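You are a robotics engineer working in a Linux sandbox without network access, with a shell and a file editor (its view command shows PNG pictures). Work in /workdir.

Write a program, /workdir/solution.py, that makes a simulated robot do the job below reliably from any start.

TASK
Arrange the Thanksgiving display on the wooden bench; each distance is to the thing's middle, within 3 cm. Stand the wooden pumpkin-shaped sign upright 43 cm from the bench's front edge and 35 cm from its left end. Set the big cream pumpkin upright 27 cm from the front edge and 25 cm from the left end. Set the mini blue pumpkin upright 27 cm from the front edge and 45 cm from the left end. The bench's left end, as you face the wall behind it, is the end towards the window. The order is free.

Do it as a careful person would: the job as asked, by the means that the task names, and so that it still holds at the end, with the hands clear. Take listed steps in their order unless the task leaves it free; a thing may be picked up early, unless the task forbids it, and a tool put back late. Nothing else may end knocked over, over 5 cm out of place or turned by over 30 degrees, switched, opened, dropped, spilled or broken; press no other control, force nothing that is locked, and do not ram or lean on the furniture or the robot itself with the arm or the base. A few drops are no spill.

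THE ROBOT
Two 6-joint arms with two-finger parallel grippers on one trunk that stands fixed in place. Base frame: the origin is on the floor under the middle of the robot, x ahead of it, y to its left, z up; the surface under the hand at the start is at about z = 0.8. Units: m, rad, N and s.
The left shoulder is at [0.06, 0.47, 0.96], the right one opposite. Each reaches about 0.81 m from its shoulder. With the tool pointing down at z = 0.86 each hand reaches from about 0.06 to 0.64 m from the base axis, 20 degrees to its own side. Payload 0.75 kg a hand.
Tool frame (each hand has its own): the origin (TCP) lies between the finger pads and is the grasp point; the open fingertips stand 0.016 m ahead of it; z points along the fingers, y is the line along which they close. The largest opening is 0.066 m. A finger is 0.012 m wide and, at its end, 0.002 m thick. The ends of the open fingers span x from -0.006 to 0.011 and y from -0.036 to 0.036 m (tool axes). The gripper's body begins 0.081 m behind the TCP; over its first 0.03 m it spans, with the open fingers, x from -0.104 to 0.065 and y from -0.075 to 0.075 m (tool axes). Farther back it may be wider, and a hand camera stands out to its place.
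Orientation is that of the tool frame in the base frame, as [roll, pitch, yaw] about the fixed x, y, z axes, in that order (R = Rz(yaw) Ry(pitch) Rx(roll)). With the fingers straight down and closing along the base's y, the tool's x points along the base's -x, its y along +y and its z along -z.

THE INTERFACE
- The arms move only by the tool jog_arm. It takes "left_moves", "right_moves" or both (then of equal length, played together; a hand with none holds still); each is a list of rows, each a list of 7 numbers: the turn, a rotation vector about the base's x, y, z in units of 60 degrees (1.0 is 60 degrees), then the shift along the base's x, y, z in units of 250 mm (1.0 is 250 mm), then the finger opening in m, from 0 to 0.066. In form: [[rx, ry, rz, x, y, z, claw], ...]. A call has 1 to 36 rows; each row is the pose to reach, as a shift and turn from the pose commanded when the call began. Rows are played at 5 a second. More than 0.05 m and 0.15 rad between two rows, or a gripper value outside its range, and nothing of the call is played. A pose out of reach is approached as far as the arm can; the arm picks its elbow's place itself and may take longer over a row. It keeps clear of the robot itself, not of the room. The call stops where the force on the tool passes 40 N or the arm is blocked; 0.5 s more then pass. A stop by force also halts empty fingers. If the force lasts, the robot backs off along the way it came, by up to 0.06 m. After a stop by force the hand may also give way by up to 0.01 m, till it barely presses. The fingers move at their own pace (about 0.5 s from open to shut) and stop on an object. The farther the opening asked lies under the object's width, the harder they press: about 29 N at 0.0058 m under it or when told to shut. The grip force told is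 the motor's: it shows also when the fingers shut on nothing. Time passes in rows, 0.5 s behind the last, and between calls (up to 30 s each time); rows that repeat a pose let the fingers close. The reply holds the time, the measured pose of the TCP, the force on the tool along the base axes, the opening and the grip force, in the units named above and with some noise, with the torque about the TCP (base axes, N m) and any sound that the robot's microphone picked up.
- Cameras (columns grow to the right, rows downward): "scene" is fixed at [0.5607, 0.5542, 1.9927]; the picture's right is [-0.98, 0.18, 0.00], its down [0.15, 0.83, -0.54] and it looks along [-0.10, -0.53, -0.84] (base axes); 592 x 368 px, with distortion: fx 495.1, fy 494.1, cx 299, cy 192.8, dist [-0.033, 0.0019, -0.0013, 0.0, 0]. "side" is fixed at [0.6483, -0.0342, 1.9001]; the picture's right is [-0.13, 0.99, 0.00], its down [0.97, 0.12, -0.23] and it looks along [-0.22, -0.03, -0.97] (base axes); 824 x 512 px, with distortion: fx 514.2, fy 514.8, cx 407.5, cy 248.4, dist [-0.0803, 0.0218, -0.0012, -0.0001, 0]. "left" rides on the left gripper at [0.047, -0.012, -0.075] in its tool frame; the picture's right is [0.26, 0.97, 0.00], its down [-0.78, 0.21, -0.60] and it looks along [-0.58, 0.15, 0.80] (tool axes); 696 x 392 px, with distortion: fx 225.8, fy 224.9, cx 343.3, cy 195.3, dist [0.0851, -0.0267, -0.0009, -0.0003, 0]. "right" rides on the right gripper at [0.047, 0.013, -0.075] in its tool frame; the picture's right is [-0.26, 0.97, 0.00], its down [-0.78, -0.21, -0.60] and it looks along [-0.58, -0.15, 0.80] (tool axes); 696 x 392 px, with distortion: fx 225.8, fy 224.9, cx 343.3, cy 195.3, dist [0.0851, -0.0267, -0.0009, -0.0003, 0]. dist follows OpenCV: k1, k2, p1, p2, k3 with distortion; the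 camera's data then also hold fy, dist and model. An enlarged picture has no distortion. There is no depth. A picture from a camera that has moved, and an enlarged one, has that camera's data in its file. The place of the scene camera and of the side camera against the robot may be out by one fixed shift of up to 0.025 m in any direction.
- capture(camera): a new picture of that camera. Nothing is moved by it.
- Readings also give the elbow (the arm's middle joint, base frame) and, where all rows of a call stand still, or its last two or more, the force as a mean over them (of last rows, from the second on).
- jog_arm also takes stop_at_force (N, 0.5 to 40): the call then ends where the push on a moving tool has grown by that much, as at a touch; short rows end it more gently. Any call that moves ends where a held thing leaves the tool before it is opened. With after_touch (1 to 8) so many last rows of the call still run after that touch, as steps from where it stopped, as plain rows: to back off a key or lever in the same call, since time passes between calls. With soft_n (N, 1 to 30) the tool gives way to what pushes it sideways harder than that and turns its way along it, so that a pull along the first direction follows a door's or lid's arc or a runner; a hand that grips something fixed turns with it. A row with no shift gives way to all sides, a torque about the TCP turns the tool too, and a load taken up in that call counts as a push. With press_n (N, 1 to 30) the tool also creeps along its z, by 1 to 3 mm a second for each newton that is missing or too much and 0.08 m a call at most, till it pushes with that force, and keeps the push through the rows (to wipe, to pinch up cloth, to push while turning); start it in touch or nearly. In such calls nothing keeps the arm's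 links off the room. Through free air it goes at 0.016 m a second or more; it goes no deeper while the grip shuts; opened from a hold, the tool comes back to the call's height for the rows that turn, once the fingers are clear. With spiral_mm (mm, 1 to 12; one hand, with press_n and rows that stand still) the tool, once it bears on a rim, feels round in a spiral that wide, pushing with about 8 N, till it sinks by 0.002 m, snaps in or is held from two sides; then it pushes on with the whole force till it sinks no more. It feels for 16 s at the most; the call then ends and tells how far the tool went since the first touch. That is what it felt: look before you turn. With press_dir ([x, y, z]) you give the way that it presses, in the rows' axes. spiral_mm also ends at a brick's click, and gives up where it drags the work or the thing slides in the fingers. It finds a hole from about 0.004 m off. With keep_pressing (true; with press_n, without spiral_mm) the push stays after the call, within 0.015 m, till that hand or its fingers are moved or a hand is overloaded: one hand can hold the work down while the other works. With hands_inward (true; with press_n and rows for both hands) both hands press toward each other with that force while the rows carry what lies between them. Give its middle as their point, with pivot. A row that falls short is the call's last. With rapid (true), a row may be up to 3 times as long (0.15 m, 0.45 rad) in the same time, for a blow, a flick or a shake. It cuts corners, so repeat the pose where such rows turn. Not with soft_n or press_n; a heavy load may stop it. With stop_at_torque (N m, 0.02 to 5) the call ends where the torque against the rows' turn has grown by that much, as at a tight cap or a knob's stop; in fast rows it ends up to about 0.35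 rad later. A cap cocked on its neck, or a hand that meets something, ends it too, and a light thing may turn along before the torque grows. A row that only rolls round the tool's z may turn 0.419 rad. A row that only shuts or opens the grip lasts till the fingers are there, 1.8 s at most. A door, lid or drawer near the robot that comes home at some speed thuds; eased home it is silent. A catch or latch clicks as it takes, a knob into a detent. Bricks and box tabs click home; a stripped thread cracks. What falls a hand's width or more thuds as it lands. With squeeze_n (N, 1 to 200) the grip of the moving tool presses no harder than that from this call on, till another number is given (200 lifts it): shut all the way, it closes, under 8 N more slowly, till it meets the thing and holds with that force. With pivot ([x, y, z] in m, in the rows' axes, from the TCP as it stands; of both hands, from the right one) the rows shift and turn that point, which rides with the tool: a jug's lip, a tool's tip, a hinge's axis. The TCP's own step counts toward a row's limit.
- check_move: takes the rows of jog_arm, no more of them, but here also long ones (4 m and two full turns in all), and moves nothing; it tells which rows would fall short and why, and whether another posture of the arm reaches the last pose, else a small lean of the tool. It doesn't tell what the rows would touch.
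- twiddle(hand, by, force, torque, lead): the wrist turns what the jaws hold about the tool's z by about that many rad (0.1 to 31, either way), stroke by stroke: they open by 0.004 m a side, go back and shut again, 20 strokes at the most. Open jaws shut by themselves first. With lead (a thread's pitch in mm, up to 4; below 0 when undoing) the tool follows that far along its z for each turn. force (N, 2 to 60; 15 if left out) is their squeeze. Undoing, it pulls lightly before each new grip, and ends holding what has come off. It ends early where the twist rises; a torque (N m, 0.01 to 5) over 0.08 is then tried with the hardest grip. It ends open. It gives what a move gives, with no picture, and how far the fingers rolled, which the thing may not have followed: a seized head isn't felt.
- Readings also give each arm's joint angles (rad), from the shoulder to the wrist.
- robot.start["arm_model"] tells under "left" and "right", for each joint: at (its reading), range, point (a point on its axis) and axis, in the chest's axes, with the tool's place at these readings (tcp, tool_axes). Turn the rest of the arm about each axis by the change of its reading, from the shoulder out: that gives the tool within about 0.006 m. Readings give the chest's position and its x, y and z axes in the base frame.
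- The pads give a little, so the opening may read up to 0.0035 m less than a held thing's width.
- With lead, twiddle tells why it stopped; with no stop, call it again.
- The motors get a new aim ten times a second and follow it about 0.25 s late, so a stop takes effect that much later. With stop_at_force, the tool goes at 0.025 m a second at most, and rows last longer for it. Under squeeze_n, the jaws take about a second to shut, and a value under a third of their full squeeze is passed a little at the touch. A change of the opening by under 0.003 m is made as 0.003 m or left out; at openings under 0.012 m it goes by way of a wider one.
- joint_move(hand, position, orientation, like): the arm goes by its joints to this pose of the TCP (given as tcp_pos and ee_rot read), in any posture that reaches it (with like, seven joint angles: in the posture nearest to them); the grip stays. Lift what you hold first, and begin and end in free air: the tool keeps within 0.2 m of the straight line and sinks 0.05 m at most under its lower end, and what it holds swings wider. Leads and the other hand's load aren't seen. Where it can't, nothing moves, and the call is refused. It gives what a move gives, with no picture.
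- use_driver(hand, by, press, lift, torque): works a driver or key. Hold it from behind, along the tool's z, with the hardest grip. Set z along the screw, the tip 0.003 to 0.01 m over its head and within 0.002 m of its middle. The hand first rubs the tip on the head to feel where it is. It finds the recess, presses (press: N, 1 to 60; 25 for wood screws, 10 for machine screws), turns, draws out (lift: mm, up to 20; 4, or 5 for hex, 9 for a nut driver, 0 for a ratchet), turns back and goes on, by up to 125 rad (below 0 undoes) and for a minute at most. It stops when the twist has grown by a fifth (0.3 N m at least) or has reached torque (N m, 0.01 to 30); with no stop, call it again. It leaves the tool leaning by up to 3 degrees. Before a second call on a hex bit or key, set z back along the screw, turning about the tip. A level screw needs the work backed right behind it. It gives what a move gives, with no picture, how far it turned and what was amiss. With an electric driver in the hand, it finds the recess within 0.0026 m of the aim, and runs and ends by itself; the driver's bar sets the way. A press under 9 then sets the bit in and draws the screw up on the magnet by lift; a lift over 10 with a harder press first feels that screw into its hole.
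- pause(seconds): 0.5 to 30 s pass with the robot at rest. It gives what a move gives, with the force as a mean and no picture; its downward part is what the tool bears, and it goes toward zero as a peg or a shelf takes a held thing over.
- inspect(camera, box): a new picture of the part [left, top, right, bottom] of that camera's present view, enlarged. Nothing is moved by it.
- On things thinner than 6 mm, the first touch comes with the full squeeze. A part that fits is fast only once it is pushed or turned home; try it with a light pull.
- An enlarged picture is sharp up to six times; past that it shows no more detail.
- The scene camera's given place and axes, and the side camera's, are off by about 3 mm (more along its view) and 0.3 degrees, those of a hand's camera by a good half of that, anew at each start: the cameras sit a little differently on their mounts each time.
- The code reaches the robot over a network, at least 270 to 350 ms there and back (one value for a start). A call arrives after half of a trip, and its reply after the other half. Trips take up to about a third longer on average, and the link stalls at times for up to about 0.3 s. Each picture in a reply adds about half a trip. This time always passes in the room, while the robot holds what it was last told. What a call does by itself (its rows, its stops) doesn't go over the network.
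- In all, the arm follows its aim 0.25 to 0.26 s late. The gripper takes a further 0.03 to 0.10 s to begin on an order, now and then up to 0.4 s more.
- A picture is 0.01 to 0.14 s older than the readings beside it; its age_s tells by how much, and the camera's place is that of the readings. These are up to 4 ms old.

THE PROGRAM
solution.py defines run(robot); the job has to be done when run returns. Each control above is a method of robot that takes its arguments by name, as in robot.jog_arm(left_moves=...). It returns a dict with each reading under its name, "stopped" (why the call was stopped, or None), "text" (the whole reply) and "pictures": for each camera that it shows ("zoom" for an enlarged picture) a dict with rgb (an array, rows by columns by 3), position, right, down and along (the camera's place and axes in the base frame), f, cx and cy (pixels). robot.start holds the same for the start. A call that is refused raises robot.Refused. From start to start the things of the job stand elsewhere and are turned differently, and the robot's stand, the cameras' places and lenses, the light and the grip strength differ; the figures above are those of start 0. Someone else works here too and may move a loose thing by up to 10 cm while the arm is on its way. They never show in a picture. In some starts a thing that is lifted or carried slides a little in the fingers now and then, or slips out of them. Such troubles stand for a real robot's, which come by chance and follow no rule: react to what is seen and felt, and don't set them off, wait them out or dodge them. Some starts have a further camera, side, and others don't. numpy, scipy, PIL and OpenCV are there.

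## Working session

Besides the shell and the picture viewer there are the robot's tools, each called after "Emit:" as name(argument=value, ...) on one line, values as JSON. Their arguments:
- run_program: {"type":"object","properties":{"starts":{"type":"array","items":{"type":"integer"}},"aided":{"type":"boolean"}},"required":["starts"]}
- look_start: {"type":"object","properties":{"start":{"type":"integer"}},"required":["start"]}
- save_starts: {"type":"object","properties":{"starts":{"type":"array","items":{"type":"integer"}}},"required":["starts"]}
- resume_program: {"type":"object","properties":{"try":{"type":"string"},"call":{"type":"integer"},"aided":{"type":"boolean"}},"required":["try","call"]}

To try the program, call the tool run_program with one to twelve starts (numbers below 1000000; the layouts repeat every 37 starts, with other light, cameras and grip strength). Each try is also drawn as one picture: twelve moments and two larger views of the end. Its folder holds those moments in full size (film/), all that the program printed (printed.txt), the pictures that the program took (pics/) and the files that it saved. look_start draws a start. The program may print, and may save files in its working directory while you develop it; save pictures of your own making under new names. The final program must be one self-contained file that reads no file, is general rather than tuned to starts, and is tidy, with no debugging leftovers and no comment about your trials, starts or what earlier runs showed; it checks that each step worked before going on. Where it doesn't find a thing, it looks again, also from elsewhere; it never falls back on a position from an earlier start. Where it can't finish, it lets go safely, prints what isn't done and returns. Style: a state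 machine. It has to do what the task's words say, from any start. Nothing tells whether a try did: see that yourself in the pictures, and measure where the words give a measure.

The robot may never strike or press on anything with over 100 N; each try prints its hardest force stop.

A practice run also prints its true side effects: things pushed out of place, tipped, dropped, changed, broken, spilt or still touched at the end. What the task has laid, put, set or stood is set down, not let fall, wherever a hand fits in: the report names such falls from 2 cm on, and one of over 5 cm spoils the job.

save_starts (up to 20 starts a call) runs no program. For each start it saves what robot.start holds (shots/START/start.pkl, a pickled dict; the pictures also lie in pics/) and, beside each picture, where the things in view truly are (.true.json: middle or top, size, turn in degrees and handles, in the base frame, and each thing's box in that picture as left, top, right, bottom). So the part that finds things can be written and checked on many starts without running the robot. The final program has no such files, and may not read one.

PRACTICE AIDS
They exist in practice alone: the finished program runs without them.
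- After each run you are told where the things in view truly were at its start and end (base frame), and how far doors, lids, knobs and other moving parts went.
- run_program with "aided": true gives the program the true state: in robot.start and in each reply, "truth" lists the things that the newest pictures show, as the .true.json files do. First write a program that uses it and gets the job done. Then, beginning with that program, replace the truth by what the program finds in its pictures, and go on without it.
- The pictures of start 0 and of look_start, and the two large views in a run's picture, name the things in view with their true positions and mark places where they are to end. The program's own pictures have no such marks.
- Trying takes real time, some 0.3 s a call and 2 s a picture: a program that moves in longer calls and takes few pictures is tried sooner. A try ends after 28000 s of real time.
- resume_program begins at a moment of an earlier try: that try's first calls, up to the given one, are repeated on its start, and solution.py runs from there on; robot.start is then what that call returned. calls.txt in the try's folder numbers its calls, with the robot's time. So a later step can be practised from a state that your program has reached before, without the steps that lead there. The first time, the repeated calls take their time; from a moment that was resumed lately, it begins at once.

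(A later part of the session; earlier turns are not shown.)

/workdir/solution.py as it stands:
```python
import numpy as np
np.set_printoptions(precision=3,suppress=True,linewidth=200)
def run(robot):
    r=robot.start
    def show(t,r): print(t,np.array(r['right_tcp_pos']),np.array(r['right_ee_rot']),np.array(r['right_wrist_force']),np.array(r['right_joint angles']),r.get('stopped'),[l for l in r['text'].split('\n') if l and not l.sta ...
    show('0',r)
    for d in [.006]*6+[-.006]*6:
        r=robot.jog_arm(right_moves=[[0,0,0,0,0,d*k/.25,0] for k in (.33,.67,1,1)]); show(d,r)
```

```bash
cd /workdir; ls; wc -l src/*.py dev/*; cat dev/build.sh; ls runs | tail -30
```

```text
__pycache__
dev
mont.py
pics
runs
shots
solution.py
src
start0
tab.py
     133 src/a_head.py
     155 src/b_shapes.py
     170 src/c_arm.py
     233 src/d1_view.py
     111 src/d2_sight.py
     194 src/d3_eyes.py
     118 src/e_plan.py
     203 src/f_job.py
       9 dev/build.sh
      15 dev/camerr.py
      29 dev/col.py
      14 dev/col2.py
      12 dev/e1.py
      40 dev/e2.py
      20 dev/e3.py
      21 dev/e4.py
      38 dev/exp_grip.py
      14 dev/fing.py
      44 dev/fitshape.py
      33 dev/fitstem.py
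      29 dev/geo.py
      20 dev/kin.py
      16 dev/lagfit.py
      40 dev/lib.py
      50 dev/mot.py
      24 dev/oracle.py
      27 dev/plantest.py
      21 dev/rect.py
      28 dev/replay.py
  135754 dev/shape.pkl
      10 dev/sheet.py
      19 dev/sum.py
      21 dev/sysid.py
      16 dev/t1.py
      18 dev/t2.py
      20 dev/t3.py
       9 dev/t4.py
      20 dev/t5.py
      16 dev/t6.py
      16 dev/t7.py
      78 dev/trace.py
       3 dev/v.sh
  137861 total
#!/bin/bash
# usage: build.sh oracle|trace|final
cd /workdir
case $1 in
 oracle) cat src/a_head.py src/b_shapes.py src/c_arm.py dev/oracle.py src/e_plan.py src/f_job.py dev/trace.py > solution.py;;
 trace) cat src/[a-f]*.py dev/trace.py > solution.py;;
 final) cat src/[a-f]*.py > solution.py;;
esac
python3 -m py_compile solution.py && wc -l solution.py
006_start14
007_start0
007_start11
007_start14
007_start5
008_start0
008_start14
009_start1
010_start1
011_start1
011_start2
011_start3
011_start4
012_start2
012_start3
012_start4
012_start9
013_start2
013_start3
013_start4
013_start9
014_start1
014_start3
014_start4
014_start5
014_start6
014_start7
014_start8
014_start9
015_start5
```

```bash
cd /workdir; cat src/a_head.py src/b_shapes.py
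```

```text
"""Arranges the Thanksgiving display: a wooden sign and two pumpkins on the bench.

The bench's edges and the three things are found by fitting their outlines in the
pictures. Each thing is then picked up under the hand camera's guidance, carried low
over the bench, set down by feel and measured again. A thing that one arm cannot bring
all the way is set down in between for the other arm. `Job` is the state machine.
"""
from dataclasses import dataclass, replace
from itertools import islice

import cv2
import numpy as np
from scipy.spatial.transform import Rotation, Slerp

# Where each thing's middle belongs: metres from the bench's front edge and its left end.
PLACES = {
    "cream pumpkin": (0.27, 0.25),
    "wooden sign": (0.43, 0.35),
    "mini pumpkin": (0.27, 0.45),
}
TOLERANCE = 0.03
TOP = 0.8  # height of the bench top
CLEAR_HEIGHT = 1.1  # a hand this high passes over everything in the working area
OPEN = 0.066  # largest opening of the fingers
UP = np.array([0.0, 0.0, 1.0])


# ---------------------------------------------------------------------------- geometry

def unit(v):
    return v / np.maximum(np.linalg.norm(v, axis=-1, keepdims=True), 1e-12)


def wrap(angle):
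    return (angle + np.pi) % (2 * np.pi) - np.pi


def ramp(value, low, high):
    return np.clip((value - low) / (high - low), 0, 1)


def turned(vector):
    return Rotation.from_rotvec(vector).as_matrix()


def aimed(azimuth, dip):
    """Axes whose x points to the azimuth and dips below level, and whose y stays level."""
    a, d = np.broadcast_arrays(azimuth, dip)
    x = np.stack([np.cos(a) * np.cos(d), np.sin(a) * np.cos(d), -np.sin(d)], -1)
    y = np.stack([-np.sin(a), np.cos(a), 0 * a], -1)
    return np.stack([x, y, np.cross(x, y)], -1)


def grid(*axes):
    return np.stack(np.meshgrid(*axes, indexing="ij"), -1).reshape(-1, len(axes))


@dataclass
class Pose:
    """A place and its axes (as columns); both may carry leading batch dimensions."""
    place: np.ndarray
    axes: np.ndarray

    @staticmethod
    def standing(x, y, yaw):
        x, y, yaw = np.broadcast_arrays(x, y, yaw)
        return Pose(np.stack([x, y, np.full(x.shape, TOP)], -1), aimed(yaw, 0.0))

    @staticmethod
    def pointing(place, azimuth, pitch):
        """A tool pose with the fingers pitched down from level and closing level."""
        axes = aimed(np.radians(azimuth), np.radians(pitch + 90))
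        return Pose(place + 0 * axes[..., 0], axes)

    def __getitem__(self, index):
        return Pose(self.place[index], self.axes[index])

    def __matmul__(self, other):
        return Pose(self.place + (self.axes @ other.place[..., None])[..., 0], self.axes @ other.axes)

    def inverse(self):
        axes = np.swapaxes(self.axes, -1, -2)
        return Pose(-(axes @ self.place[..., None])[..., 0], axes)

    def outer(self, points):
        return self.place[..., None, :] + points @ np.swapaxes(self.axes, -1, -2)

    def inner(self, points):
        return (points - self.place) @ self.axes

    def shifted(self, shift):
        return Pose(self.place + shift, self.axes)

    def backed(self, distance):
        return self.shifted(-distance * self.axes[..., 2])

    def upright(self):
        """Standing on the bench, at the same spot and with the same heading."""
        return Pose.standing(self.place[0], self.place[1], self.yaw)

    def towards(self, other, count):
        """Evenly spaced poses from this one to the other."""
        t = np.linspace(0, 1, count)
        ends = Rotation.from_matrix(np.array([self.axes, other.axes]))
        return Pose(self.place + t[:, None] * (other.place - self.place), Slerp([0, 1], ends)(t).as_matrix())

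    @property
    def yaw(self):
        return np.arctan2(self.axes[..., 1, 0], self.axes[..., 0, 0])

    @property
    def tilt(self):
        return np.arccos(np.clip(self.axes[..., 2, 2], -1, 1))


def tube(nodes):
    """Points on circles around a chain of (x, y, z, radius) nodes."""
    nodes = np.array(nodes)
    along = unit(np.gradient(nodes[:, :3], axis=0))
    first = unit(np.cross(along, [0.1, 1.0, 0.0]))
    second = np.cross(along, first)
    angle = np.linspace(0, 2 * np.pi, 24, endpoint=False)[:, None, None]
    return (nodes[:, :3] + nodes[:, 3:] * (np.cos(angle) * first + np.sin(angle) * second)).reshape(-1, 3)


def distance_to_balls(points, balls):
    return (np.linalg.norm(points[..., None, :] - balls[:, :3], axis=-1) - balls[:, 3]).min(-1)


def rounded_box(a, b, radius):
    """Signed distance to a rounded rectangle, given the excess over its core on both axes."""
    return np.hypot(np.maximum(a, 0), np.maximum(b, 0)) + np.minimum(np.maximum(a, b), 0) - radius


# ------------------------------------------------------------------------------ shapes
# Each shape has its origin under its middle. Its contours name the picture channel that
# is higher inside of them than outside.

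@dataclass
class Grips:
    """The ways to take a thing, in its own axes, and how the fingers work on it."""
    tools: Pose
    costs: np.ndarray
    wide: float  # opening on the way in
    tight: float  # opening asked for when holding
    held: tuple  # range of openings that show it is between the fingers
    sag: float  # how far its weight pulls the hand down


class Pumpkin:
    """A ring of lobes with a stem that leans or curls towards x."""
    convincing = 0.35  # share of the outline that must lie on edges
    shows_heading = False

    def __init__(self, ring, lobe, half, stem, colour):
        self.ring, self.lobe, self.half, self.colour = ring, lobe, half, colour
        self.stem = np.array(stem)
        self.middle = np.array([0.0, 0.0, half])
        self.mark, self.mark_radius = self.middle, (ring + lobe + half) / 2
        up, around = grid(np.radians(np.arange(-90, 91, 10)), np.radians(np.arange(0, 360, 8))).T
        radius = ring + lobe * np.cos(up)
        body = np.c_[radius * np.cos(around), radius * np.sin(around), half * (1 + np.sin(up))]
        self.skin = body[::11]
        self.body, self.extent = body, 1.5 * (ring + lobe)
        self.by_stem = 2 * (ring + lobe) > OPEN
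        self.heading_doubt = 2 * self.by_stem
        self.grips = self.stem_grips() if self.by_stem else self.body_grips()

    def body_grips(self):
        azimuth, pitch = grid(np.arange(0, 360, 10), np.arange(45, 91, 9)).T
        tools = Pose.pointing(self.middle + 0.004 * UP, azimuth, pitch)
        return Grips(tools, ((pitch - 72) / 25) ** 2, OPEN, 0.04, (0.046, 0.063), 0.001)

    def stem_grips(self):
        """The fingers close across the stem's curl, above its tapered foot."""
        side, skew, pitch = grid([0, 180], np.arange(-30, 31, 10), np.arange(45, 91, 9)).T
        tools = Pose.pointing(np.array([0.0075, 0.0, 0.099]), side + skew, pitch).backed(0.006)
        costs = ((pitch - 66) / 25) ** 2 + (skew / 22) ** 2 + 0.4 * (side == 0)
        return Grips(tools, costs, 0.044, 0.0, (0.004, 0.024), 0.003)

    def body_distance(self, points):
        core = self.ring + self.lobe - self.half
        return rounded_box(np.hypot(points[..., 0], points[..., 1]) - core,
                           np.abs(points[..., 2] - self.half), self.half)

    def distance(self, points):
        return np.minimum(self.body_distance(points), distance_to_balls(points, self.stem))

    def guesses(self, views, pose, blockers):
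        """Poses worth fitting, given one that has the mark in the right place."""
        return [pose]

    def contours(self, view, pose, reach):
        """The outlines to look for, as (points, outward picture directions, channel)."""
        found = [(*contour(view, pose, self.body, 60), self.colour + " edge")]
        if self.by_stem and view.scale(pose.place) > 1000 and reach < 0.005:
            points, outward = flanks(view, pose, self.stem, 16)
            front = unhidden(view, pose.outer(points), [(self.body_distance, pose)], 0)
            found.append((points[front], outward[front], "dark edge"))
        return found


class Sign:
    """A pumpkin-shaped slab along x, with a twine stem and a spray of leaves on its -y face."""
    colour, convincing, by_stem, shows_heading = "twine", 0.3, True, True
    extent, heading_doubt = 0.17, 1
    half_thickness = 0.019
    rim = np.array([(0.05, 0.2), (0.07, 0.198), (0.09, 0.192), (0.11, 0.18), (0.127, 0.16), (0.137, 0.135),
                    (0.14, 0.1), (0.139, 0.07), (0.134, 0.045), (0.123, 0.025), (0.11, 0.012), (0.095, 0.003),
                    (0.08, 0.0)])
    stem = np.array([(0.0, 0.0, 0.198, 0.0122), (-0.016, 0.0, 0.239, 0.0122)])
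    spray = np.array([(0.03, -0.033, 0.185, 0.018), (0.06, -0.022, 0.2, 0.014), (0.085, -0.022, 0.2, 0.014)])
    middle = np.array([0.0, -0.009, 0.12])
    mark, mark_radius = stem[:, :3].mean(0), 0.016

    def __init__(self):
        rim = np.vstack([self.rim, self.rim * [-1, 1]])
        faces = [np.insert(rim, 1, side * self.half_thickness, axis=1) for side in (-1, 1)]
        self.skin = np.vstack(faces + [face * [0.5, 1, 1] for face in faces] + [self.spray[:, :3] - [0, 0.012, 0]])
        self.faces, self.twine = faces, tube(self.stem)
        self.grips = self.stem_grips()

    def stem_grips(self):
        """The fingers close square to the leaning stem, so that they do not tip the sign."""
        side, skew, pitch = grid([0, 180], np.arange(-65, 66, 10), np.arange(20, 81, 6)).T
        foot, tip = self.stem[:, :3]
        level = Pose.pointing(foot + 0.6 * (tip - foot), side + skew, pitch)
        z = level.axes[..., 2]
        y = unit(np.cross(tip - foot, z))
        roll = np.arccos(np.clip((y * level.axes[..., 1]).sum(-1), -1, 1))
        tools = Pose(level.place, np.stack([np.cross(y, z), y, z], -1))
        costs = ((pitch - 40) / 25) ** 2 + (roll / 0.4) ** 4
        return Grips(tools[roll < 0.5], costs[roll < 0.5], 0.056, 0.0, (0.014, 0.032), 0.006)

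    def body_distance(self, points):
        profile = rounded_box(np.abs(points[..., 0]) - 0.075, np.abs(points[..., 2] - 0.1) - 0.035, 0.065)
        return rounded_box(profile, np.abs(points[..., 1]) - self.half_thickness, 0)

    def distance(self, points):
        return np.minimum(self.body_distance(points), distance_to_balls(points, np.vstack([self.stem, self.spray])))

    def guesses(self, views, pose, blockers):
        """Poses worth fitting, given one that has the mark in the right place."""
        pose = best_heading(views, self, pose, np.radians(np.arange(0, 360, 5)), blockers)
        return [pose, headed(self, pose, pose.yaw + np.pi)]

    def contours(self, view, pose, reach):
        """The outlines to look for, as (points, outward picture directions, channel)."""
        facing = unit(pose.inner(view.camera.place - 0.1 * UP))[1]
        slab = [(*contour(view, pose, np.vstack(self.faces), 90), "any edge")]
        if abs(facing) > 0.12:
            slab.append((*contour(view, pose, self.faces[int(facing > 0)], 70), "dark edge"))
        found = [(*contour(view, pose, self.twine, 40), "twine edge")]
        for points, outward, channel in slab:
            bare = distance_to_balls(points, np.vstack([self.stem, self.spray])) > 0.012
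            if -0.4 < facing < 0:  # seen this flat, the lettering runs into the front's edges
                bare &= points[:, 1] > -0.9 * self.half_thickness
            found.append((points[bare], outward[bare], channel))
        return found


SHAPES = {
    "cream pumpkin": Pumpkin(0.025, 0.0365, 0.043, colour="cream", stem=[
        (0.0, 0.0, 0.079, 0.0095), (0.005, 0.0, 0.096, 0.006), (0.014, -0.001, 0.104, 0.0043),
        (0.025, -0.001, 0.107, 0.0035), (0.033, 0.001, 0.102, 0.0027)]),
    "wooden sign": Sign(),
    "mini pumpkin": Pumpkin(0.011, 0.0175, 0.0235, colour="blue", stem=[
        (0.0, 0.0, 0.043, 0.005), (0.004, 0.0, 0.057, 0.0035)]),
}


@dataclass
class Thing:
    name: str
    shape: object
    pose: Pose = None  # where it was last seen standing
    seen: bool = False
    goal: np.ndarray = None
    tries: int = 0

    @property
    def miss(self):
        """How far its middle is from where it belongs."""
        return np.linalg.norm(self.pose.outer(self.shape.middle[None])[0, :2] - self.goal[:2])

    def at_goal(self, yaw):
        centred = Pose.standing(self.goal[0], self.goal[1], yaw)
        return centred.shifted(-centred.axes @ (self.shape.middle * [1, 1, 0]))
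```

```bash
cd /workdir; cat src/c_arm.py src/d1_view.py
```

```text
# -------------------------------------------------------------------------------- arms

class Link:
    """The robot together with its latest readings."""

    def __init__(self, robot):
        self.robot = robot
        self.reading = robot.start

    def jog(self, side, rows):
        """Plays the rows; true if they were taken and nothing stopped them."""
        try:
            self.reading = self.robot.jog_arm(**{side + "_moves": rows.tolist()})
        except self.robot.Refused:
            return False
        return not self.reading["stopped"]

    def picture(self, camera):
        return self.robot.capture(camera=camera)["pictures"][camera]

    def enlargement(self, camera, box):
        return self.robot.inspect(camera=camera, box=[int(value) for value in box])["pictures"]["zoom"]


def hand_balls(opening):
    """Balls (x, y, z, radius) that fill the fingers and the gripper, in the tool's axes."""
    finger = [(0.002, 0.002, 0.011, 0.006), (0.002, 0.005, -0.002, 0.009), (0.001, 0.01, -0.02, 0.014),
              (0.002, 0.017, -0.045, 0.021), (0.002, 0.02, -0.07, 0.024)]
    fingers = [(x, side * (opening / 2 + y), z, r) for x, y, z, r in finger for side in (-1, 1)]
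    body = [(0.0, y, -0.105, 0.03) for y in (-0.05, 0.0, 0.05)]
    body += [(-0.04, 0.0, -0.11, 0.03), (-0.078, 0.0, -0.108, 0.036), (0.05, 0.0, -0.085, 0.02),
             (0.0, 0.0, -0.15, 0.045), (0.0, 0.0, -0.2, 0.045)]
    return np.array(fingers + body)


class Arm:
    """One arm. Its joints sag and stick, so every aim leads the wanted joint angles.

    Angles here are geometric: azimuth, upper arm dip, elbow bend, then roll, pitch, roll.
    """
    UPPER, FORE, HAND = 0.306, 0.3, 0.2
    FRICTION = np.array([0.003, 0.0185, 0.007, 0.0033, 0.0037, 0.0035])  # lag of each joint, rad
    SAG = 0.04  # rad at the shoulder for each metre of reach
    TO_WRIST = np.array([[0.0, 0.0, -1.0], [0.0, 1.0, 0.0], [1.0, 0.0, 0.0]])

    def __init__(self, link, side):
        self.link, self.side = link, side
        self.outward = 1 if side == "left" else -1
        self.shoulder = np.array(link.reading["chest position"]) + [0.06, 0.47 * self.outward, 0.0]
        self.rest = Pose.pointing(np.array([0.3, 0.56 * self.outward, CLEAR_HEIGHT]), 0, 90)
        self.claw = OPEN

    @property
    def tool(self):
        reading = self.link.reading
        return Pose(np.array(reading[self.side + "_tcp_pos"]),
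                    Rotation.from_euler("xyz", reading[self.side + "_ee_rot"]).as_matrix())

    @property
    def opening(self):
        return self.link.reading[self.side + "_grip_width"]

    def wrist(self, tool):
        return tool.backed(self.HAND).place - self.shoulder

    def joints(self, tool):
        wrist = self.wrist(tool)
        span = np.linalg.norm(wrist, axis=-1)
        upper, fore = self.UPPER, self.FORE
        azimuth = np.arctan2(wrist[..., 1], wrist[..., 0])
        dip = -np.arcsin(wrist[..., 2] / span)
        dip -= np.arccos(np.clip((upper ** 2 + span ** 2 - fore ** 2) / (2 * upper * span), -1, 1))
        bend = np.arccos(np.clip((span ** 2 - upper ** 2 - fore ** 2) / (2 * upper * fore), -1, 1))
        m = np.swapaxes(aimed(azimuth, dip + bend), -1, -2) @ tool.axes @ self.TO_WRIST
        return np.stack([azimuth, dip, bend, np.arctan2(m[..., 1, 0], -m[..., 2, 0]),
                         np.arccos(np.clip(m[..., 0, 0], -1, 1)), np.arctan2(m[..., 0, 1], m[..., 0, 2])], -1)

    def elbow(self, joints):
        return self.shoulder + self.UPPER * aimed(joints[..., 0], joints[..., 1])[..., 0]

    def tool_at(self, joints):
        fore = aimed(joints[..., 0], joints[..., 1] + joints[..., 2])
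        hand = fore @ Rotation.from_euler("XYX", joints[..., 3:]).as_matrix()
        return Pose(self.elbow(joints) + self.FORE * fore[..., 0] + self.HAND * hand[..., 0], hand @ self.TO_WRIST.T)

    def strain(self, tool):
        """How awkward the poses are; infinite if out of reach or near a joint's limit."""
        q = self.joints(tool)
        span = np.linalg.norm(self.wrist(tool), axis=-1)
        roll = np.maximum(np.abs(q[..., 3]) + 1.0, np.abs(q[..., 5]))
        fine = (span > 0.22) & (span < 0.585) & (q[..., 1] < -0.18) & (roll < 2.9)
        fine &= (q[..., 4] > 0.2) & (q[..., 4] < 2.12)
        cost = 6 * ramp(span, 0.47, 0.585) ** 4 + 2 * ramp(-q[..., 4], -0.5, -0.2) ** 2 + 0.1 * q[..., 3] ** 2
        return np.where(fine, cost + ramp(roll, 2.2, 2.9) + ramp(q[..., 4], 1.9, 2.12), np.inf)

    def balls(self, tool, opening=OPEN):
        """Centres and radii of balls that fill the hand and the forearm."""
        hand = hand_balls(opening)
        elbow = self.elbow(self.joints(tool))[..., None, :]
        wrist = tool.backed(self.HAND).place[..., None, :]
        forearm = wrist + np.linspace(0.2, 1, 5)[:, None] * (elbow - wrist)
        return np.concatenate([tool.outer(hand[:, :3]), forearm], -2), np.r_[hand[:, 3], [0.04] * 5]

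    def rows(self, aims, origin):
        turn = Rotation.from_matrix(aims.axes @ origin.axes.T).as_rotvec() / np.radians(60)
        return np.c_[turn, (aims.place - origin.place) / 0.25, np.full(len(turn), self.claw)]

    def follow(self, path, speed):
        """Moves smoothly along dense poses that begin at the present one; true if it got through."""
        q = np.unwrap(self.joints(path), axis=0)
        turns = Rotation.from_matrix(path.axes[1:] @ np.swapaxes(path.axes[:-1], 1, 2)).magnitude()
        length = max(np.linalg.norm(np.diff(path.place, axis=0), axis=1).sum(), 0.3 * turns.sum())
        count = max(2, int(np.ceil(1.5 * length / (0.2 * speed))))
        heading = np.clip(np.gradient(q, axis=0) * len(q) / 0.003, -1, 1)
        q[:, 1] -= self.SAG * np.linalg.norm((path.place - self.shoulder)[:, :2], axis=1)
        t = np.r_[np.linspace(0, 1, count + 1), 1, 1]
        index = np.round((3 * t ** 2 - 2 * t ** 3) * (len(q) - 1)).astype(int)
        aims = self.tool_at(np.vstack([q[index] + self.FRICTION * heading[index], q[-1]]))
        origin = self.tool_at(q[0])
        for part in np.array_split(np.arange(len(index) + 1), len(index) // 36 + 1):
            if not self.link.jog(self.side, self.rows(aims[part], origin)):
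                return False
            origin = aims[part[-1]]
        return True

    def line(self, goal, speed):
        return self.follow(self.tool.towards(goal, 200), speed)

    def join(self, path, speed):
        """Follows a path that begins near the present pose, easing onto it on the way."""
        tool, start = self.tool, path[0]
        fade = np.linspace(1, 0, len(path.place))[:, None] ** 2
        twist = Rotation.from_matrix(tool.axes @ start.axes.T).as_rotvec()
        return self.follow(Pose(path.place + fade * (tool.place - start.place), turned(fade * twist) @ path.axes), speed)

    def settle(self, goal, speed):
        """Goes straight to the goal and takes out what the joints fall short."""
        for _ in range(3):
            if not self.line(goal, speed):
                return False
            if np.linalg.norm(self.tool.place - goal.place) < 0.0025:
                break
        return True

    def swing(self, goal):
        """Goes to the goal with all joints turning evenly, without dipping on the way."""
        path = self.tool_at(np.linspace(self.joints(self.tool), self.joints(goal), 200))
        height = path.place[:, 2]
        path.place[:, 2] = np.maximum(height, np.linspace(height[0], height[-1], len(height)))
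        return self.follow(path, 0.16)

    def above(self, tool):
        """The tool raised clear of everything on the bench, and drawn in to stay within easy reach."""
        tool = tool.shifted(np.maximum(CLEAR_HEIGHT - tool.place[..., 2:], 0) * UP)
        wrist = self.wrist(tool)
        level = wrist * [1, 1, 0]
        excess = np.linalg.norm(level, axis=-1) - np.sqrt(np.maximum(0.53 ** 2 - wrist[..., 2] ** 2, 0))
        return tool.shifted(-np.maximum(excess, 0)[..., None] * unit(level))

    def ease(self, shift):
        """Shifts the aim alone, which changes how hard the hand bears on what it touches."""
        return self.link.jog(self.side, np.array([[0, 0, 0, *(shift * k / 0.25), self.claw] for k in (0.5, 1)]))

    def grip(self, claw, seconds=0.8):
        rows = np.zeros((round(5 * seconds) + 3, 7))
        rows[:, 6] = np.r_[np.linspace(self.opening, claw, len(rows) - 2)[1:], claw, claw, claw].clip(0, OPEN)
        self.claw = claw
        return self.link.jog(self.side, rows)


# ---------------------------------------------------------------------------- pictures

TRUST = 0.1  # neighbouring outline points err alike, so each counts for only this much


class Unknown:
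    """A pose that may be off by a shift (m) and by a turn (degrees) about a pivot."""

    def __init__(self, pose, shift, turn, pivot=None):
        self.prior = pose
        self.pivot = pose.place if pivot is None else pivot
        self.sigma = np.r_[np.ones(3) * shift, np.ones(3) * np.radians(turn)] + 1e-7
        self.error = np.zeros(6)

    @staticmethod
    def standing(pose, turn=30):
        return Unknown(pose, [0.1, 0.1, 0], [0, 0, turn])

    def shared_with(self, pose, pivot):
        """Another pose that is off by the very same error."""
        twin = Unknown(pose, 0, 0, pivot)
        twin.sigma, twin.error = self.sigma, self.error
        return twin

    @property
    def surprise(self):
        return ((self.error / self.sigma) ** 2).sum()

    @property
    def pose(self):
        turn = turned(self.error[3:])
        return Pose(self.pivot + self.error[:3] + turn @ (self.prior.place - self.pivot), turn @ self.prior.axes)


def camera_pose(picture):
    axes = np.array([picture["right"], picture["down"], picture["along"]]).T
    return Pose(np.array(picture["position"]), Rotation.from_matrix(axes).as_matrix())


class View:
    """A picture, the uncertain pose of its camera, and what hides parts of it."""

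    def __init__(self, picture, mount):
        self.mount = mount
        self.focal = np.array([picture["f"], picture.get("fy", picture["f"])])
        self.centre = np.array([picture["cx"], picture["cy"]])
        self.distortion = np.array(picture.get("dist", np.zeros(5)))
        red, green, blue = cv2.split(np.log(cv2.GaussianBlur(picture["rgb"].astype(np.float32), (0, 0), 0.8) + 4))
        self.colour = np.dstack([red - green, green - blue, (red + green + blue) / 3])
        self.size = np.array(red.shape[::-1])
        self.free = np.ones(red.shape, np.uint8)
        self.channels = {}

    @property
    def camera(self):
        return self.mount.pose

    def pixels(self, local):
        """Projects points that are given in the camera's axes."""
        flat = local[..., :2] / np.maximum(local[..., 2:], 1e-3)
        k1, k2, p1, p2, _ = self.distortion
        square = np.minimum((flat ** 2).sum(-1, keepdims=True), 3.2)
        bent = flat * (1 + k1 * square + k2 * square ** 2 + 2 * flat.clip(-2, 2) @ [[p2], [p1]]) + square * [p2, p1]
        return (self.centre + self.focal * bent).clip(-9000, 9000)

    def project(self, points):
        return self.pixels(self.camera.inner(points))

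    def scale(self, points):
        """Pixels for each metre at these points."""
        return self.focal[0] / np.maximum(self.camera.inner(points)[..., 2], 0.02)

    def sample(self, image, pixels):
        flat = pixels.reshape(-1, pixels.shape[-2], 2).astype(np.float32)
        return cv2.remap(image, flat, None, cv2.INTER_LINEAR).reshape(pixels.shape[:-1] + image.shape[2:])

    def shows(self, pixels):
        return (self.sample(self.free, pixels) > 0) & ((pixels > 1) & (pixels < self.size - 2)).all(-1)

    def hide_arm(self, arm):
        centres, radii = arm.balls(arm.tool, arm.opening)
        upper = np.linspace(centres[-1], arm.shoulder, 8)
        centres, radii = np.vstack([centres, upper]), np.r_[radii, [0.04] * 8]
        for pixel, radius in zip(self.project(centres), (radii + 0.015) * self.scale(centres)):
            cv2.circle(self.free, tuple(int(p) for p in pixel), int(radius), 0, -1)

    def hide_fingers(self, camera, opening):
        """Hides the fingers from the camera that has this pose in the tool's axes."""
        sections = [(0.016, -0.006, 0.009, 0.004), (-0.02, -0.012, 0.014, 0.02), (-0.045, -0.018, 0.024, 0.035),
                    (-0.064, -0.02, 0.026, 0.04)]
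        for side in (-1, 1):
            corners = np.array([(x, side * (opening / 2 + y), z) for z, low, high, thick in sections
                                for x in (low, high) for y in (-0.0005, thick)])
            edges = np.linspace(corners[:, None], corners[None], 8).reshape(-1, 3)
            cv2.fillConvexPoly(self.free, cv2.convexHull(self.pixels(camera.inner(edges)).astype(np.int32)), 0)
        self.free = cv2.erode(self.free, np.ones((5, 5), np.uint8))

    def wood_colour(self):
        """The bench's colour in this camera, which all other colours are judged against."""
        pixels = self.project(grid(np.arange(0.24, 0.8, 0.01), np.arange(-1.0, 0.3, 0.01), [TOP]))
        return np.median(self.sample(self.colour, pixels)[self.shows(pixels)], axis=0)

    def develop(self, wood):
        red, green, light = cv2.split((self.colour - wood).astype(np.float32))
        yellow = green - red
        self.channels = {
            "blue": ramp(-red, 0.33, 0.45) * ramp(yellow, 0.02, 0.1),
            "cream": ramp(yellow, 0.04, 0.1) * ramp(-red, 0.05, 0.12) * ramp(red, -0.42, -0.34) * ramp(light, -0.7, -0.3),
            "twine": ramp(yellow, 0.08, 0.18) * ramp(red, -0.22, -0.12) * ramp(light, -1.6, -1.1),
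            "wood": ramp(red, -0.26, -0.08) * ramp(light, -1.1, -0.45),
            "blue edge": -2 * red,
            "cream edge": 2 * (yellow - red) + 0.7 * light,
            "twine edge": 4 * yellow,
            "dark edge": -1.5 * light,
            "any edge": 2 * light,
        }

    def blob_scores(self, channel, centres, radius):
        """How well a ball of that colour and size fits at each of the centres."""
        pixels, size = self.project(centres), radius * self.scale(centres)
        sums = cv2.integral(np.dstack([self.channels[channel] * self.free, self.free]).astype(np.float64))

        def boxed(half):
            x0, y0 = np.round(pixels - half[:, None]).clip(0, self.size).astype(int).T
            x1, y1 = np.round(pixels + half[:, None] + 1).clip(0, self.size).astype(int).T
            return (sums[y1, x1] - sums[y0, x1] - sums[y1, x0] + sums[y0, x0]).T

        core, middle, wide = boxed(0.75 * size), boxed(1.15 * size), boxed(1.7 * size)
        ring = wide - middle
        return core[0] / np.maximum(core[1], 0.4 * (1.5 * size) ** 2) - ring[0] / np.maximum(ring[1], size ** 2)


@dataclass
class Outline:
    """Points of a body's outline, each with the plane through the camera in which it was seen."""
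    view: View
    body: Unknown
    points: np.ndarray  # in the body's axes
    planes: np.ndarray  # normals, in the camera's axes
    weights: np.ndarray  # 1 for a clear edge, 0 for none

    def errors(self):
        """Each point's distance from its plane, and the noise to be expected in it."""
        local = self.view.camera.inner(self.body.pose.outer(self.points))
        return (local * self.planes).sum(-1), np.hypot(0.0008, 0.5 * local[:, 2] / self.view.focal[0])

    def support(self):
        errors, noise = self.errors()
        return self.weights / (1 + (errors / (2.5 * noise)) ** 2)


def contour(view, pose, cloud, count):
    """Points spread along the outline of a convex point set, with outward picture directions."""
    local = view.camera.inner(pose.outer(cloud))
    cloud, local = cloud[local[:, 2] > 0.02], local[local[:, 2] > 0.02]
    if len(cloud) < 8:
        return np.zeros((0, 3)), np.zeros((0, 2))
    flat = local[:, :2] / local[:, 2:]
    order = cv2.convexHull((1000 * flat).astype(np.float32), returnPoints=False)[:, 0]
    order = np.r_[order, order[0]]
    steps = np.diff(flat[order], axis=0)
    run = np.r_[0, np.cumsum(np.linalg.norm(steps, axis=1) * local[order[1:], 2])]
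    where = np.interp((np.arange(count) + 0.5) / count * run[-1], run, np.arange(len(run)))
    edge, share = where.astype(int), (where % 1)[:, None]
    return (1 - share) * cloud[order[edge]] + share * cloud[order[edge + 1]], unit(steps[edge, ::-1] * [1, -1])


def flanks(view, pose, nodes, count):
    """Points on both flanks of a bent tube, with outward picture directions."""
    where = np.linspace(0.3, len(nodes) - 1, count)
    chain = np.stack([np.interp(where, np.arange(len(nodes)), column) for column in nodes.T], -1)
    sight = unit(chain[:, :3] - pose.inner(view.camera.place))
    across = unit(np.cross(np.gradient(chain[:, :3], axis=0), sight))
    points = np.vstack([chain[:, :3] + side * chain[:, 3:] * across for side in (-1, 1)])
    centres = view.project(pose.outer(np.tile(chain[:, :3], (2, 1))))
    return points, unit(view.project(pose.outer(points)) - centres)


def unhidden(view, points, blockers, margin):
    """Which points have a free line of sight past the blockers, given as (distance function, pose)."""
    rays = unit(view.camera.place - points)
    along = np.minimum(np.arange(0.012, 0.34, 0.016), np.linalg.norm(view.camera.place - points, axis=1)[:, None])
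    samples = points[:, None] + along[..., None] * rays[:, None]
    free = np.ones(len(points), bool)
    for distance, pose in blockers:
        free &= distance(pose.inner(samples)).min(-1) > margin
    return free


def find_edges(view, body, points, outward, channel, reach):
    """Searches across the outline, up to `reach` metres, for the step in the channel."""
    local = view.camera.inner(body.pose.outer(points))
    pixels, scale = view.pixels(local), view.focal[0] / np.maximum(local[:, 2], 0.02)
    pace = np.maximum(0.75, reach * scale / 8)[:, None]
    along = np.linspace(-12, 12, 25) * pace
    spots = pixels[:, None] + along[..., None] * outward[:, None]
    values, shown = view.sample(view.channels[channel], spots), view.shows(spots)
    steps = (values[:, :-4] + values[:, 1:-3] - values[:, 3:-1] - values[:, 4:]) / 2
    steps = (np.abs(steps) if channel == "any edge" else steps) * (shown[:, :-4] & shown[:, 4:])
    nearness = np.exp(-0.5 * (along[:, 2:-2] / np.maximum(1.5, reach * scale)[:, None]) ** 2)
    best = np.argmax((np.minimum(steps, 1) + 0.1 * steps)[:, 1:-1] * nearness[:, 1:-1], axis=1) + 1
    before, peak, after = (steps[np.arange(len(best)), best + k] for k in (-1, 0, 1))
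    offset = best - 10 + np.clip((after - before) / np.maximum(2 * (2 * peak - before - after), 1e-6), -1, 1)
    flat = local[:, :2] / local[:, 2:] + offset[:, None] * pace * outward / view.focal
    planes = unit(np.c_[outward, -(flat * outward).sum(-1)])
    seen = shown[:, 9:16].all(1) & (local[:, 2] > 0.02)
    return Outline(view, body, points[seen], planes[seen], ramp(peak, 0.12, 0.5)[seen])


def adjust(outlines, unknowns):
    """Moves the unknown poses until the outlines fit their pictures, discounting stray points."""
    slots = {id(unknown.error): slice(6 * i, 6 * i + 6) for i, unknown in enumerate(unknowns)}
    sigma = np.concatenate([unknown.sigma for unknown in unknowns])
    for slack in (30, 8, 4, 2.5, 2.5):
        matrix = np.diag(sigma ** -2.0)
        pull = -matrix @ np.concatenate([unknown.error for unknown in unknowns])
        for outline in outlines:
            errors, noise = outline.errors()
            points = outline.body.pose.outer(outline.points)
            normals = outline.planes @ outline.view.camera.axes.T
            slopes = np.zeros((len(points), len(sigma)))
            for unknown, sign in ((outline.body, 1), (outline.view.mount, -1)):
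                if id(unknown.error) in slots:
                    levers = points - unknown.pivot - unknown.error[:3]
                    slopes[:, slots[id(unknown.error)]] = sign * np.c_[normals, np.cross(levers, normals)]
            weights = TRUST * outline.weights / (noise ** 2 + (errors / slack) ** 2)
            matrix += slopes.T @ (weights[:, None] * slopes)
            pull -= slopes.T @ (weights * errors)
        step = sigma * np.linalg.solve(sigma[:, None] * matrix * sigma, sigma * pull)
        for unknown in unknowns:
            unknown.error += step[slots[id(unknown.error)]]
```

```bash
cd /workdir; cat src/d2_sight.py src/d3_eyes.py
```

```text
# --------------------------------------------------------------------- fitting outlines

WORK_AREA = grid(np.arange(0.16, 0.8, 0.004), np.arange(-0.72, 0.5, 0.004))


def trace(views, shape, body, reach, blockers=()):
    """The shape's outlines near where the body's pose puts them."""
    outlines = []
    for view in views:
        for points, outward, channel in shape.contours(view, body.pose, reach):
            free = unhidden(view, body.pose.outer(points), blockers, 0.003)
            if free.any():
                outlines.append(find_edges(view, body, points[free], outward[free], channel, reach))
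    return outlines


def support(outlines):
    """The share of the visible outline that lies on edges, lowered if little of it is visible."""
    shares = np.concatenate([outline.support() for outline in outlines] + [[]])
    return shares.sum() / (len(shares) + 12)


def fit(views, shape, body, blockers=(), mounts=(), reaches=(0.012, 0.006, 0.003)):
    """Draws the body, and the mounts if any, onto the edges in the views; returns the outlines."""
    for reach in reaches:
        outlines = trace(views, shape, body, reach, blockers)
        adjust(outlines, [body, *mounts])
    return outlines


def marked_at(shape, mark, yaw):
    pose = Pose.standing(mark[0], mark[1], yaw)
    return pose.shifted(-pose.axes @ (shape.mark * [1, 1, 0]))


def headed(shape, pose, yaw):
    """The pose turned about the shape's mark."""
    return marked_at(shape, pose.outer(shape.mark[None])[0], yaw)


def agree(first, second, distance):
    return np.linalg.norm(first.place - second.place) < distance and abs(wrap(first.yaw - second.yaw)) < 0.5


def best_heading(views, shape, pose, headings, blockers=()):
    poses = [headed(shape, pose, yaw) for yaw in headings]
    return max(poses, key=lambda p: support(trace(views, shape, Unknown.standing(p), 0.003, blockers)))


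def blobs(view, shape, count, area=WORK_AREA):
    """The likeliest places of the shape's mark, going by colour and size."""
    centres = np.c_[area, np.full(len(area), TOP + shape.mark[2])]
    scores = view.blob_scores(shape.colour, centres, shape.mark_radius)
    found = []
    while len(found) < count and scores.max() > 0.2:
        found.append(centres[np.argmax(scores)])
        scores[np.linalg.norm(centres - found[-1], axis=1) < 2 * shape.mark_radius] = 0
    return found


def sight(views, thing, blockers=()):
    """The standing pose that the views bear out best, with its outlines; None if none convinces."""
    shape, best, highest = thing.shape, None, thing.shape.convincing
    marks = [mark for view in views for mark in blobs(view, shape, 2)]
    marks = [a for i, a in enumerate(marks) if all(np.linalg.norm(a - b) > 0.008 for b in marks[:i])]
    guesses = [] if thing.pose is None else [thing.pose]
    for mark in marks:
        guesses += shape.guesses(views, marked_at(shape, mark, guesses[0].yaw if guesses else 0.0), blockers)
    for guess in guesses:
        outlines = fit(views, shape, Unknown.standing(guess, shape.shows_heading * 30), blockers)
        score = support(outlines) + 0.03 * (guess is thing.pose)
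        if score > highest:
            best, highest = outlines, score
    return best


class Edge:
    """One edge of the bench top, which runs from the front left corner."""

    def __init__(self, along, inward, length, lowest, highest):
        self.inward = np.array(inward)
        self.points = np.linspace(0.02, length, 80)[:, None] * along
        self.offsets = np.arange(lowest, highest, 0.004)

    def contours(self, view, pose, reach):
        """Nothing where the camera is outside the edge, as it then also sees the bench's side."""
        if pose.inner(view.camera.place) @ self.inward < 0:
            return []
        outside, inside = (view.project(pose.outer(self.points + k * self.inward)) for k in (-0.002, 0.002))
        run = unit(np.gradient(inside, axis=0))[:, ::-1] * [1, -1]
        return [(self.points, run * np.sign(((outside - inside) * run).sum(-1, keepdims=True)), "wood")]

    def sight(self, view):
        """Sweeps the edge across the picture for the step from wood to grey; returns its outlines."""
        offset, yaw = grid(self.offsets, np.radians(np.arange(-8, 9))).T
        across = np.abs(self.inward)
        places = np.array([0.2, 0.3, TOP]) * (1 - across) + offset[:, None] * across
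        poses = Pose.standing(places[:, 0], places[:, 1], yaw)
        inside, outside = (view.project(poses.outer(self.points + k * self.inward)) for k in (0.008, -0.008))
        steps = view.sample(view.channels["wood"], inside) - view.sample(view.channels["wood"], outside)
        scores = (steps * view.shows(inside) * view.shows(outside)).sum(1)
        if scores.max() < 8:
            return []
        outlines = fit([view], self, Unknown.standing(poses[np.argmax(scores)]))
        return outlines if support(outlines) > 0.3 else []


FRONT_EDGE = Edge((0, -1, 0), (1.0, 0, 0), 1.0, 0.05, 0.35)
LEFT_EDGE = Edge((1, 0, 0), (0, -1.0, 0), 0.8, 0.15, 0.7)


# -------------------------------------------------------------------------------- eyes

ALL_ROUND = np.radians(np.arange(0, 360, 8))


class Eyes:
    """Keeps the poses of the bench and the things up to date, in the frame of the fixed cameras."""

    def __init__(self, link, arms, things):
        self.link, self.arms, self.things = link, arms, things
        pictures = link.reading["pictures"]
        self.mounts = {name: Unknown(camera_pose(pictures[name]), 0.012, 0.3)
                       for name in ("scene", "side") if name in pictures}
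        self.wood = {}  # the bench's colour in each camera
        self.views = {}  # the latest view of each fixed camera
        self.bench = None
        for camera in self.mounts:
            self.fixed_view(camera, pictures[camera])
        for arm in arms:
            self.hand_view(arm)

    def developed(self, camera, view):
        if camera not in self.wood:
            self.wood[camera] = view.wood_colour()
        view.develop(self.wood[camera])
        return view

    def fixed_view(self, camera, picture):
        mount = self.mounts[camera]
        view = View(picture, mount.shared_with(camera_pose(picture), mount.pivot))
        for arm in self.arms:
            view.hide_arm(arm)
        return self.developed(camera, view)

    def fixed_views(self):
        self.views = {camera: self.fixed_view(camera, self.link.picture(camera)) for camera in self.mounts}
        return list(self.views.values())

    def enlarged_views(self, thing):
        middle, views = thing.pose.outer(thing.shape.middle[None]), []
        for camera, view in self.views.items():
            centre, half = view.project(middle), thing.shape.extent * view.scale(middle)
            if view.shows(centre).all():
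                box = np.vstack([centre - half, centre + half]).clip(0, view.size)
                views.append(self.fixed_view(camera, self.link.enlargement(camera, box.ravel())))
        return views

    def hand_view(self, arm, hand=None):
        """A view from the hand, whose true pose is the given unknown or else near its reading."""
        picture = self.link.picture(arm.side)
        hand = hand or Unknown(arm.tool, 0.012, 3)
        camera = arm.tool.inverse() @ camera_pose(picture)
        view = View(picture, hand.shared_with(hand.prior @ camera, hand.pivot))
        view.hide_fingers(camera, arm.opening)
        return self.developed(arm.side, view)

    def blockers(self, thing):
        return [(other.shape.distance, other.pose) for other in self.things
                if other is not thing and other.pose is not None]

    def survey(self, hand_views):
        """Fits cameras, bench and things to each other; true if both edges were found."""
        views = self.fixed_views() + hand_views
        sightings = {edge: [edge.sight(view) for view in views] for edge in (FRONT_EDGE, LEFT_EDGE)}
        if not all(any(found) for found in sightings.values()):
            return False
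        front, left = (next(filter(None, found))[0].body.pose for found in sightings.values())
        bodies = dict.fromkeys(sightings, Unknown.standing(Pose.standing(front.place[0], left.place[1], 0.0), 3))
        for thing in self.things:
            found = [outlines for outlines in (sight([view], thing) for view in views) if outlines]
            if found:
                pose = max(found, key=support)[0].body.pose
                sightings[thing.shape] = [outlines for outlines in found if agree(outlines[0].body.pose, pose, 0.08)]
                bodies[thing.shape] = Unknown.standing(pose, thing.shape.shows_heading * 30)
        unknowns = list(dict.fromkeys([*bodies.values(), *(view.mount for view in views)]))
        adjust([replace(outline, body=bodies[shape]) for shape, found in sightings.items()
                for outlines in found for outline in outlines], unknowns)
        for reach in (0.006, 0.003):
            adjust([outline for shape, body in bodies.items() for outline in trace(views, shape, body, reach)], unknowns)
        self.bench = bodies[FRONT_EDGE].pose
        return True

    def look(self):
        """Finds the things with the fixed cameras; true if one is not where it was."""
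        self.fixed_views()
        return self.locate(self.things)

    def locate(self, things):
        """Finds these things in the latest fixed views; true if one is not where it was."""
        moved = False
        for thing in things:
            outlines = sight(self.views.values(), thing, self.blockers(thing))
            thing.seen = bool(outlines)
            if outlines:
                moved |= thing.pose is None or not agree(outlines[0].body.pose, thing.pose, 0.015)
                thing.pose = outlines[0].body.pose
        return moved

    def look_from(self, arm):
        """Looks with a hand's camera for the things that the fixed cameras miss."""
        view = self.hand_view(arm)
        known = [(edge.sight(view), self.bench) for edge in (FRONT_EDGE, LEFT_EDGE)]
        known += [(sight([view], thing), thing.pose) for thing in self.things if thing.seen]
        adjust([replace(outline, body=Unknown(pose, 0, 0)) for outlines, pose in known for outline in outlines or []
                if abs(wrap(outline.body.pose.yaw - pose.yaw)) < 0.5], [view.mount])
        for thing in self.things:
            outlines = not thing.seen and sight([view], thing, self.blockers(thing))
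            if outlines:
                thing.seen = True
                if thing.pose is None or not agree(outlines[0].body.pose, thing.pose, TOLERANCE):
                    thing.pose = outlines[0].body.pose

    def study(self, thing):
        """Finds which way the stem points, in enlarged pictures."""
        views = self.enlarged_views(thing) if thing.shape.by_stem else []
        shape, blockers = thing.shape, self.blockers(thing)
        if views:
            pose = thing.pose if shape.shows_heading else best_heading(views, shape, thing.pose, ALL_ROUND, blockers)
            guesses = pose, headed(shape, pose, pose.yaw + np.pi)
            outlines = max((fit(views, shape, Unknown.standing(guess), blockers) for guess in guesses), key=support)
            if support(outlines) > shape.convincing:
                thing.pose = outlines[0].body.pose


class Guide:
    """Follows one thing from the hand's way in until it is let go.

    A hand truly lies a centimetre or two and some degrees from where it reads. That error
    is measured against the thing, and taken out of every pose that the arm is sent to.
    """

    def __init__(self, eyes, arm, thing, grip):
        self.eyes, self.arm, self.thing, self.shape = eyes, arm, thing, thing.shape
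        self.grip = grip  # the tool's pose in the thing's axes
        self.shift, self.twist = np.zeros(3), np.eye(3)  # the error, in base axes and in tool axes
        self.locked = False

    @property
    def tool(self):
        return Pose(self.arm.tool.place + self.shift, self.arm.tool.axes @ self.twist)

    @tool.setter
    def tool(self, true):
        self.shift, self.twist = true.place - self.arm.tool.place, self.arm.tool.axes.T @ true.axes

    @property
    def load(self):
        return self.tool @ self.grip.inverse()

    def aim(self, pose):
        """What the arm must read for the hand to have its grip on the thing at this pose."""
        tool = pose @ self.grip
        return Pose(tool.place - self.shift, tool.axes @ self.twist.T)

    def likely_shifts(self, view):
        """Shifts of the hand that put the thing's mark on a patch of its colour."""
        expected = self.thing.pose.outer(self.shape.mark[None])[0]
        around = expected[:2] + grid(*[np.arange(-0.07, 0.07, 0.002)] * 2)
        shifts = [expected - mark for mark in blobs(view, self.shape, 2, around)]
        return [shift for shift in shifts if np.linalg.norm(shift) < 0.05]

    def look_ahead(self):
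        """Measures the hand against the standing thing; false if that is not where it should be."""
        hand = Unknown(self.tool, 0.004, 1.5) if self.locked else Unknown(self.tool, 0.012, 3)
        view = self.eyes.hand_view(self.arm, hand)
        shifts = [np.zeros(3)] + ([] if self.locked else self.likely_shifts(view))
        depths = np.outer([0, -0.01, 0.01], view.camera.axes[:, 2])
        fits = []
        for start in (shift + depth for shift in shifts for depth in depths):
            hand.error[:] = np.r_[start, 0, 0, 0]
            body = Unknown(self.thing.pose, 0, [0, 0, self.shape.heading_doubt])
            outlines = fit([view], self.shape, body, mounts=[hand], reaches=(0.012, 0.007, 0.004, 0.003, 0.002))
            fits.append((support(outlines) - 0.004 * hand.surprise, hand.pose, body.pose))
        score, tool, pose = max(fits, key=lambda found: found[0])
        self.locked = score > 0.3
        if self.locked:
            self.tool, self.thing.pose = tool, pose
        return self.locked

    def look_at_load(self):
        """Measures the held thing, first in the fingers and then over the bench."""
        lean = 2 if self.shape.shows_heading else 0.5
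        body = Unknown(self.load, 0.003, lean, self.tool.place)
        view = self.eyes.hand_view(self.arm, Unknown(self.tool, 0, 0))
        if support(fit([view], self.shape, body, reaches=(0.01, 0.006, 0.004, 0.002))) > 0.3:
            self.grip = body.pose.inverse() @ self.tool
        views = self.eyes.fixed_views()
        body = Unknown(self.load, [0.004, 0.004, 0.003 if len(views) > 1 else 0.001], lean, self.tool.place)
        if support(fit(views, self.shape, body, self.eyes.blockers(self.thing), reaches=(0.008, 0.005, 0.003))) > 0.4:
            self.tool = body.pose @ self.grip
        self.thing.pose = self.load
        return self.load
```

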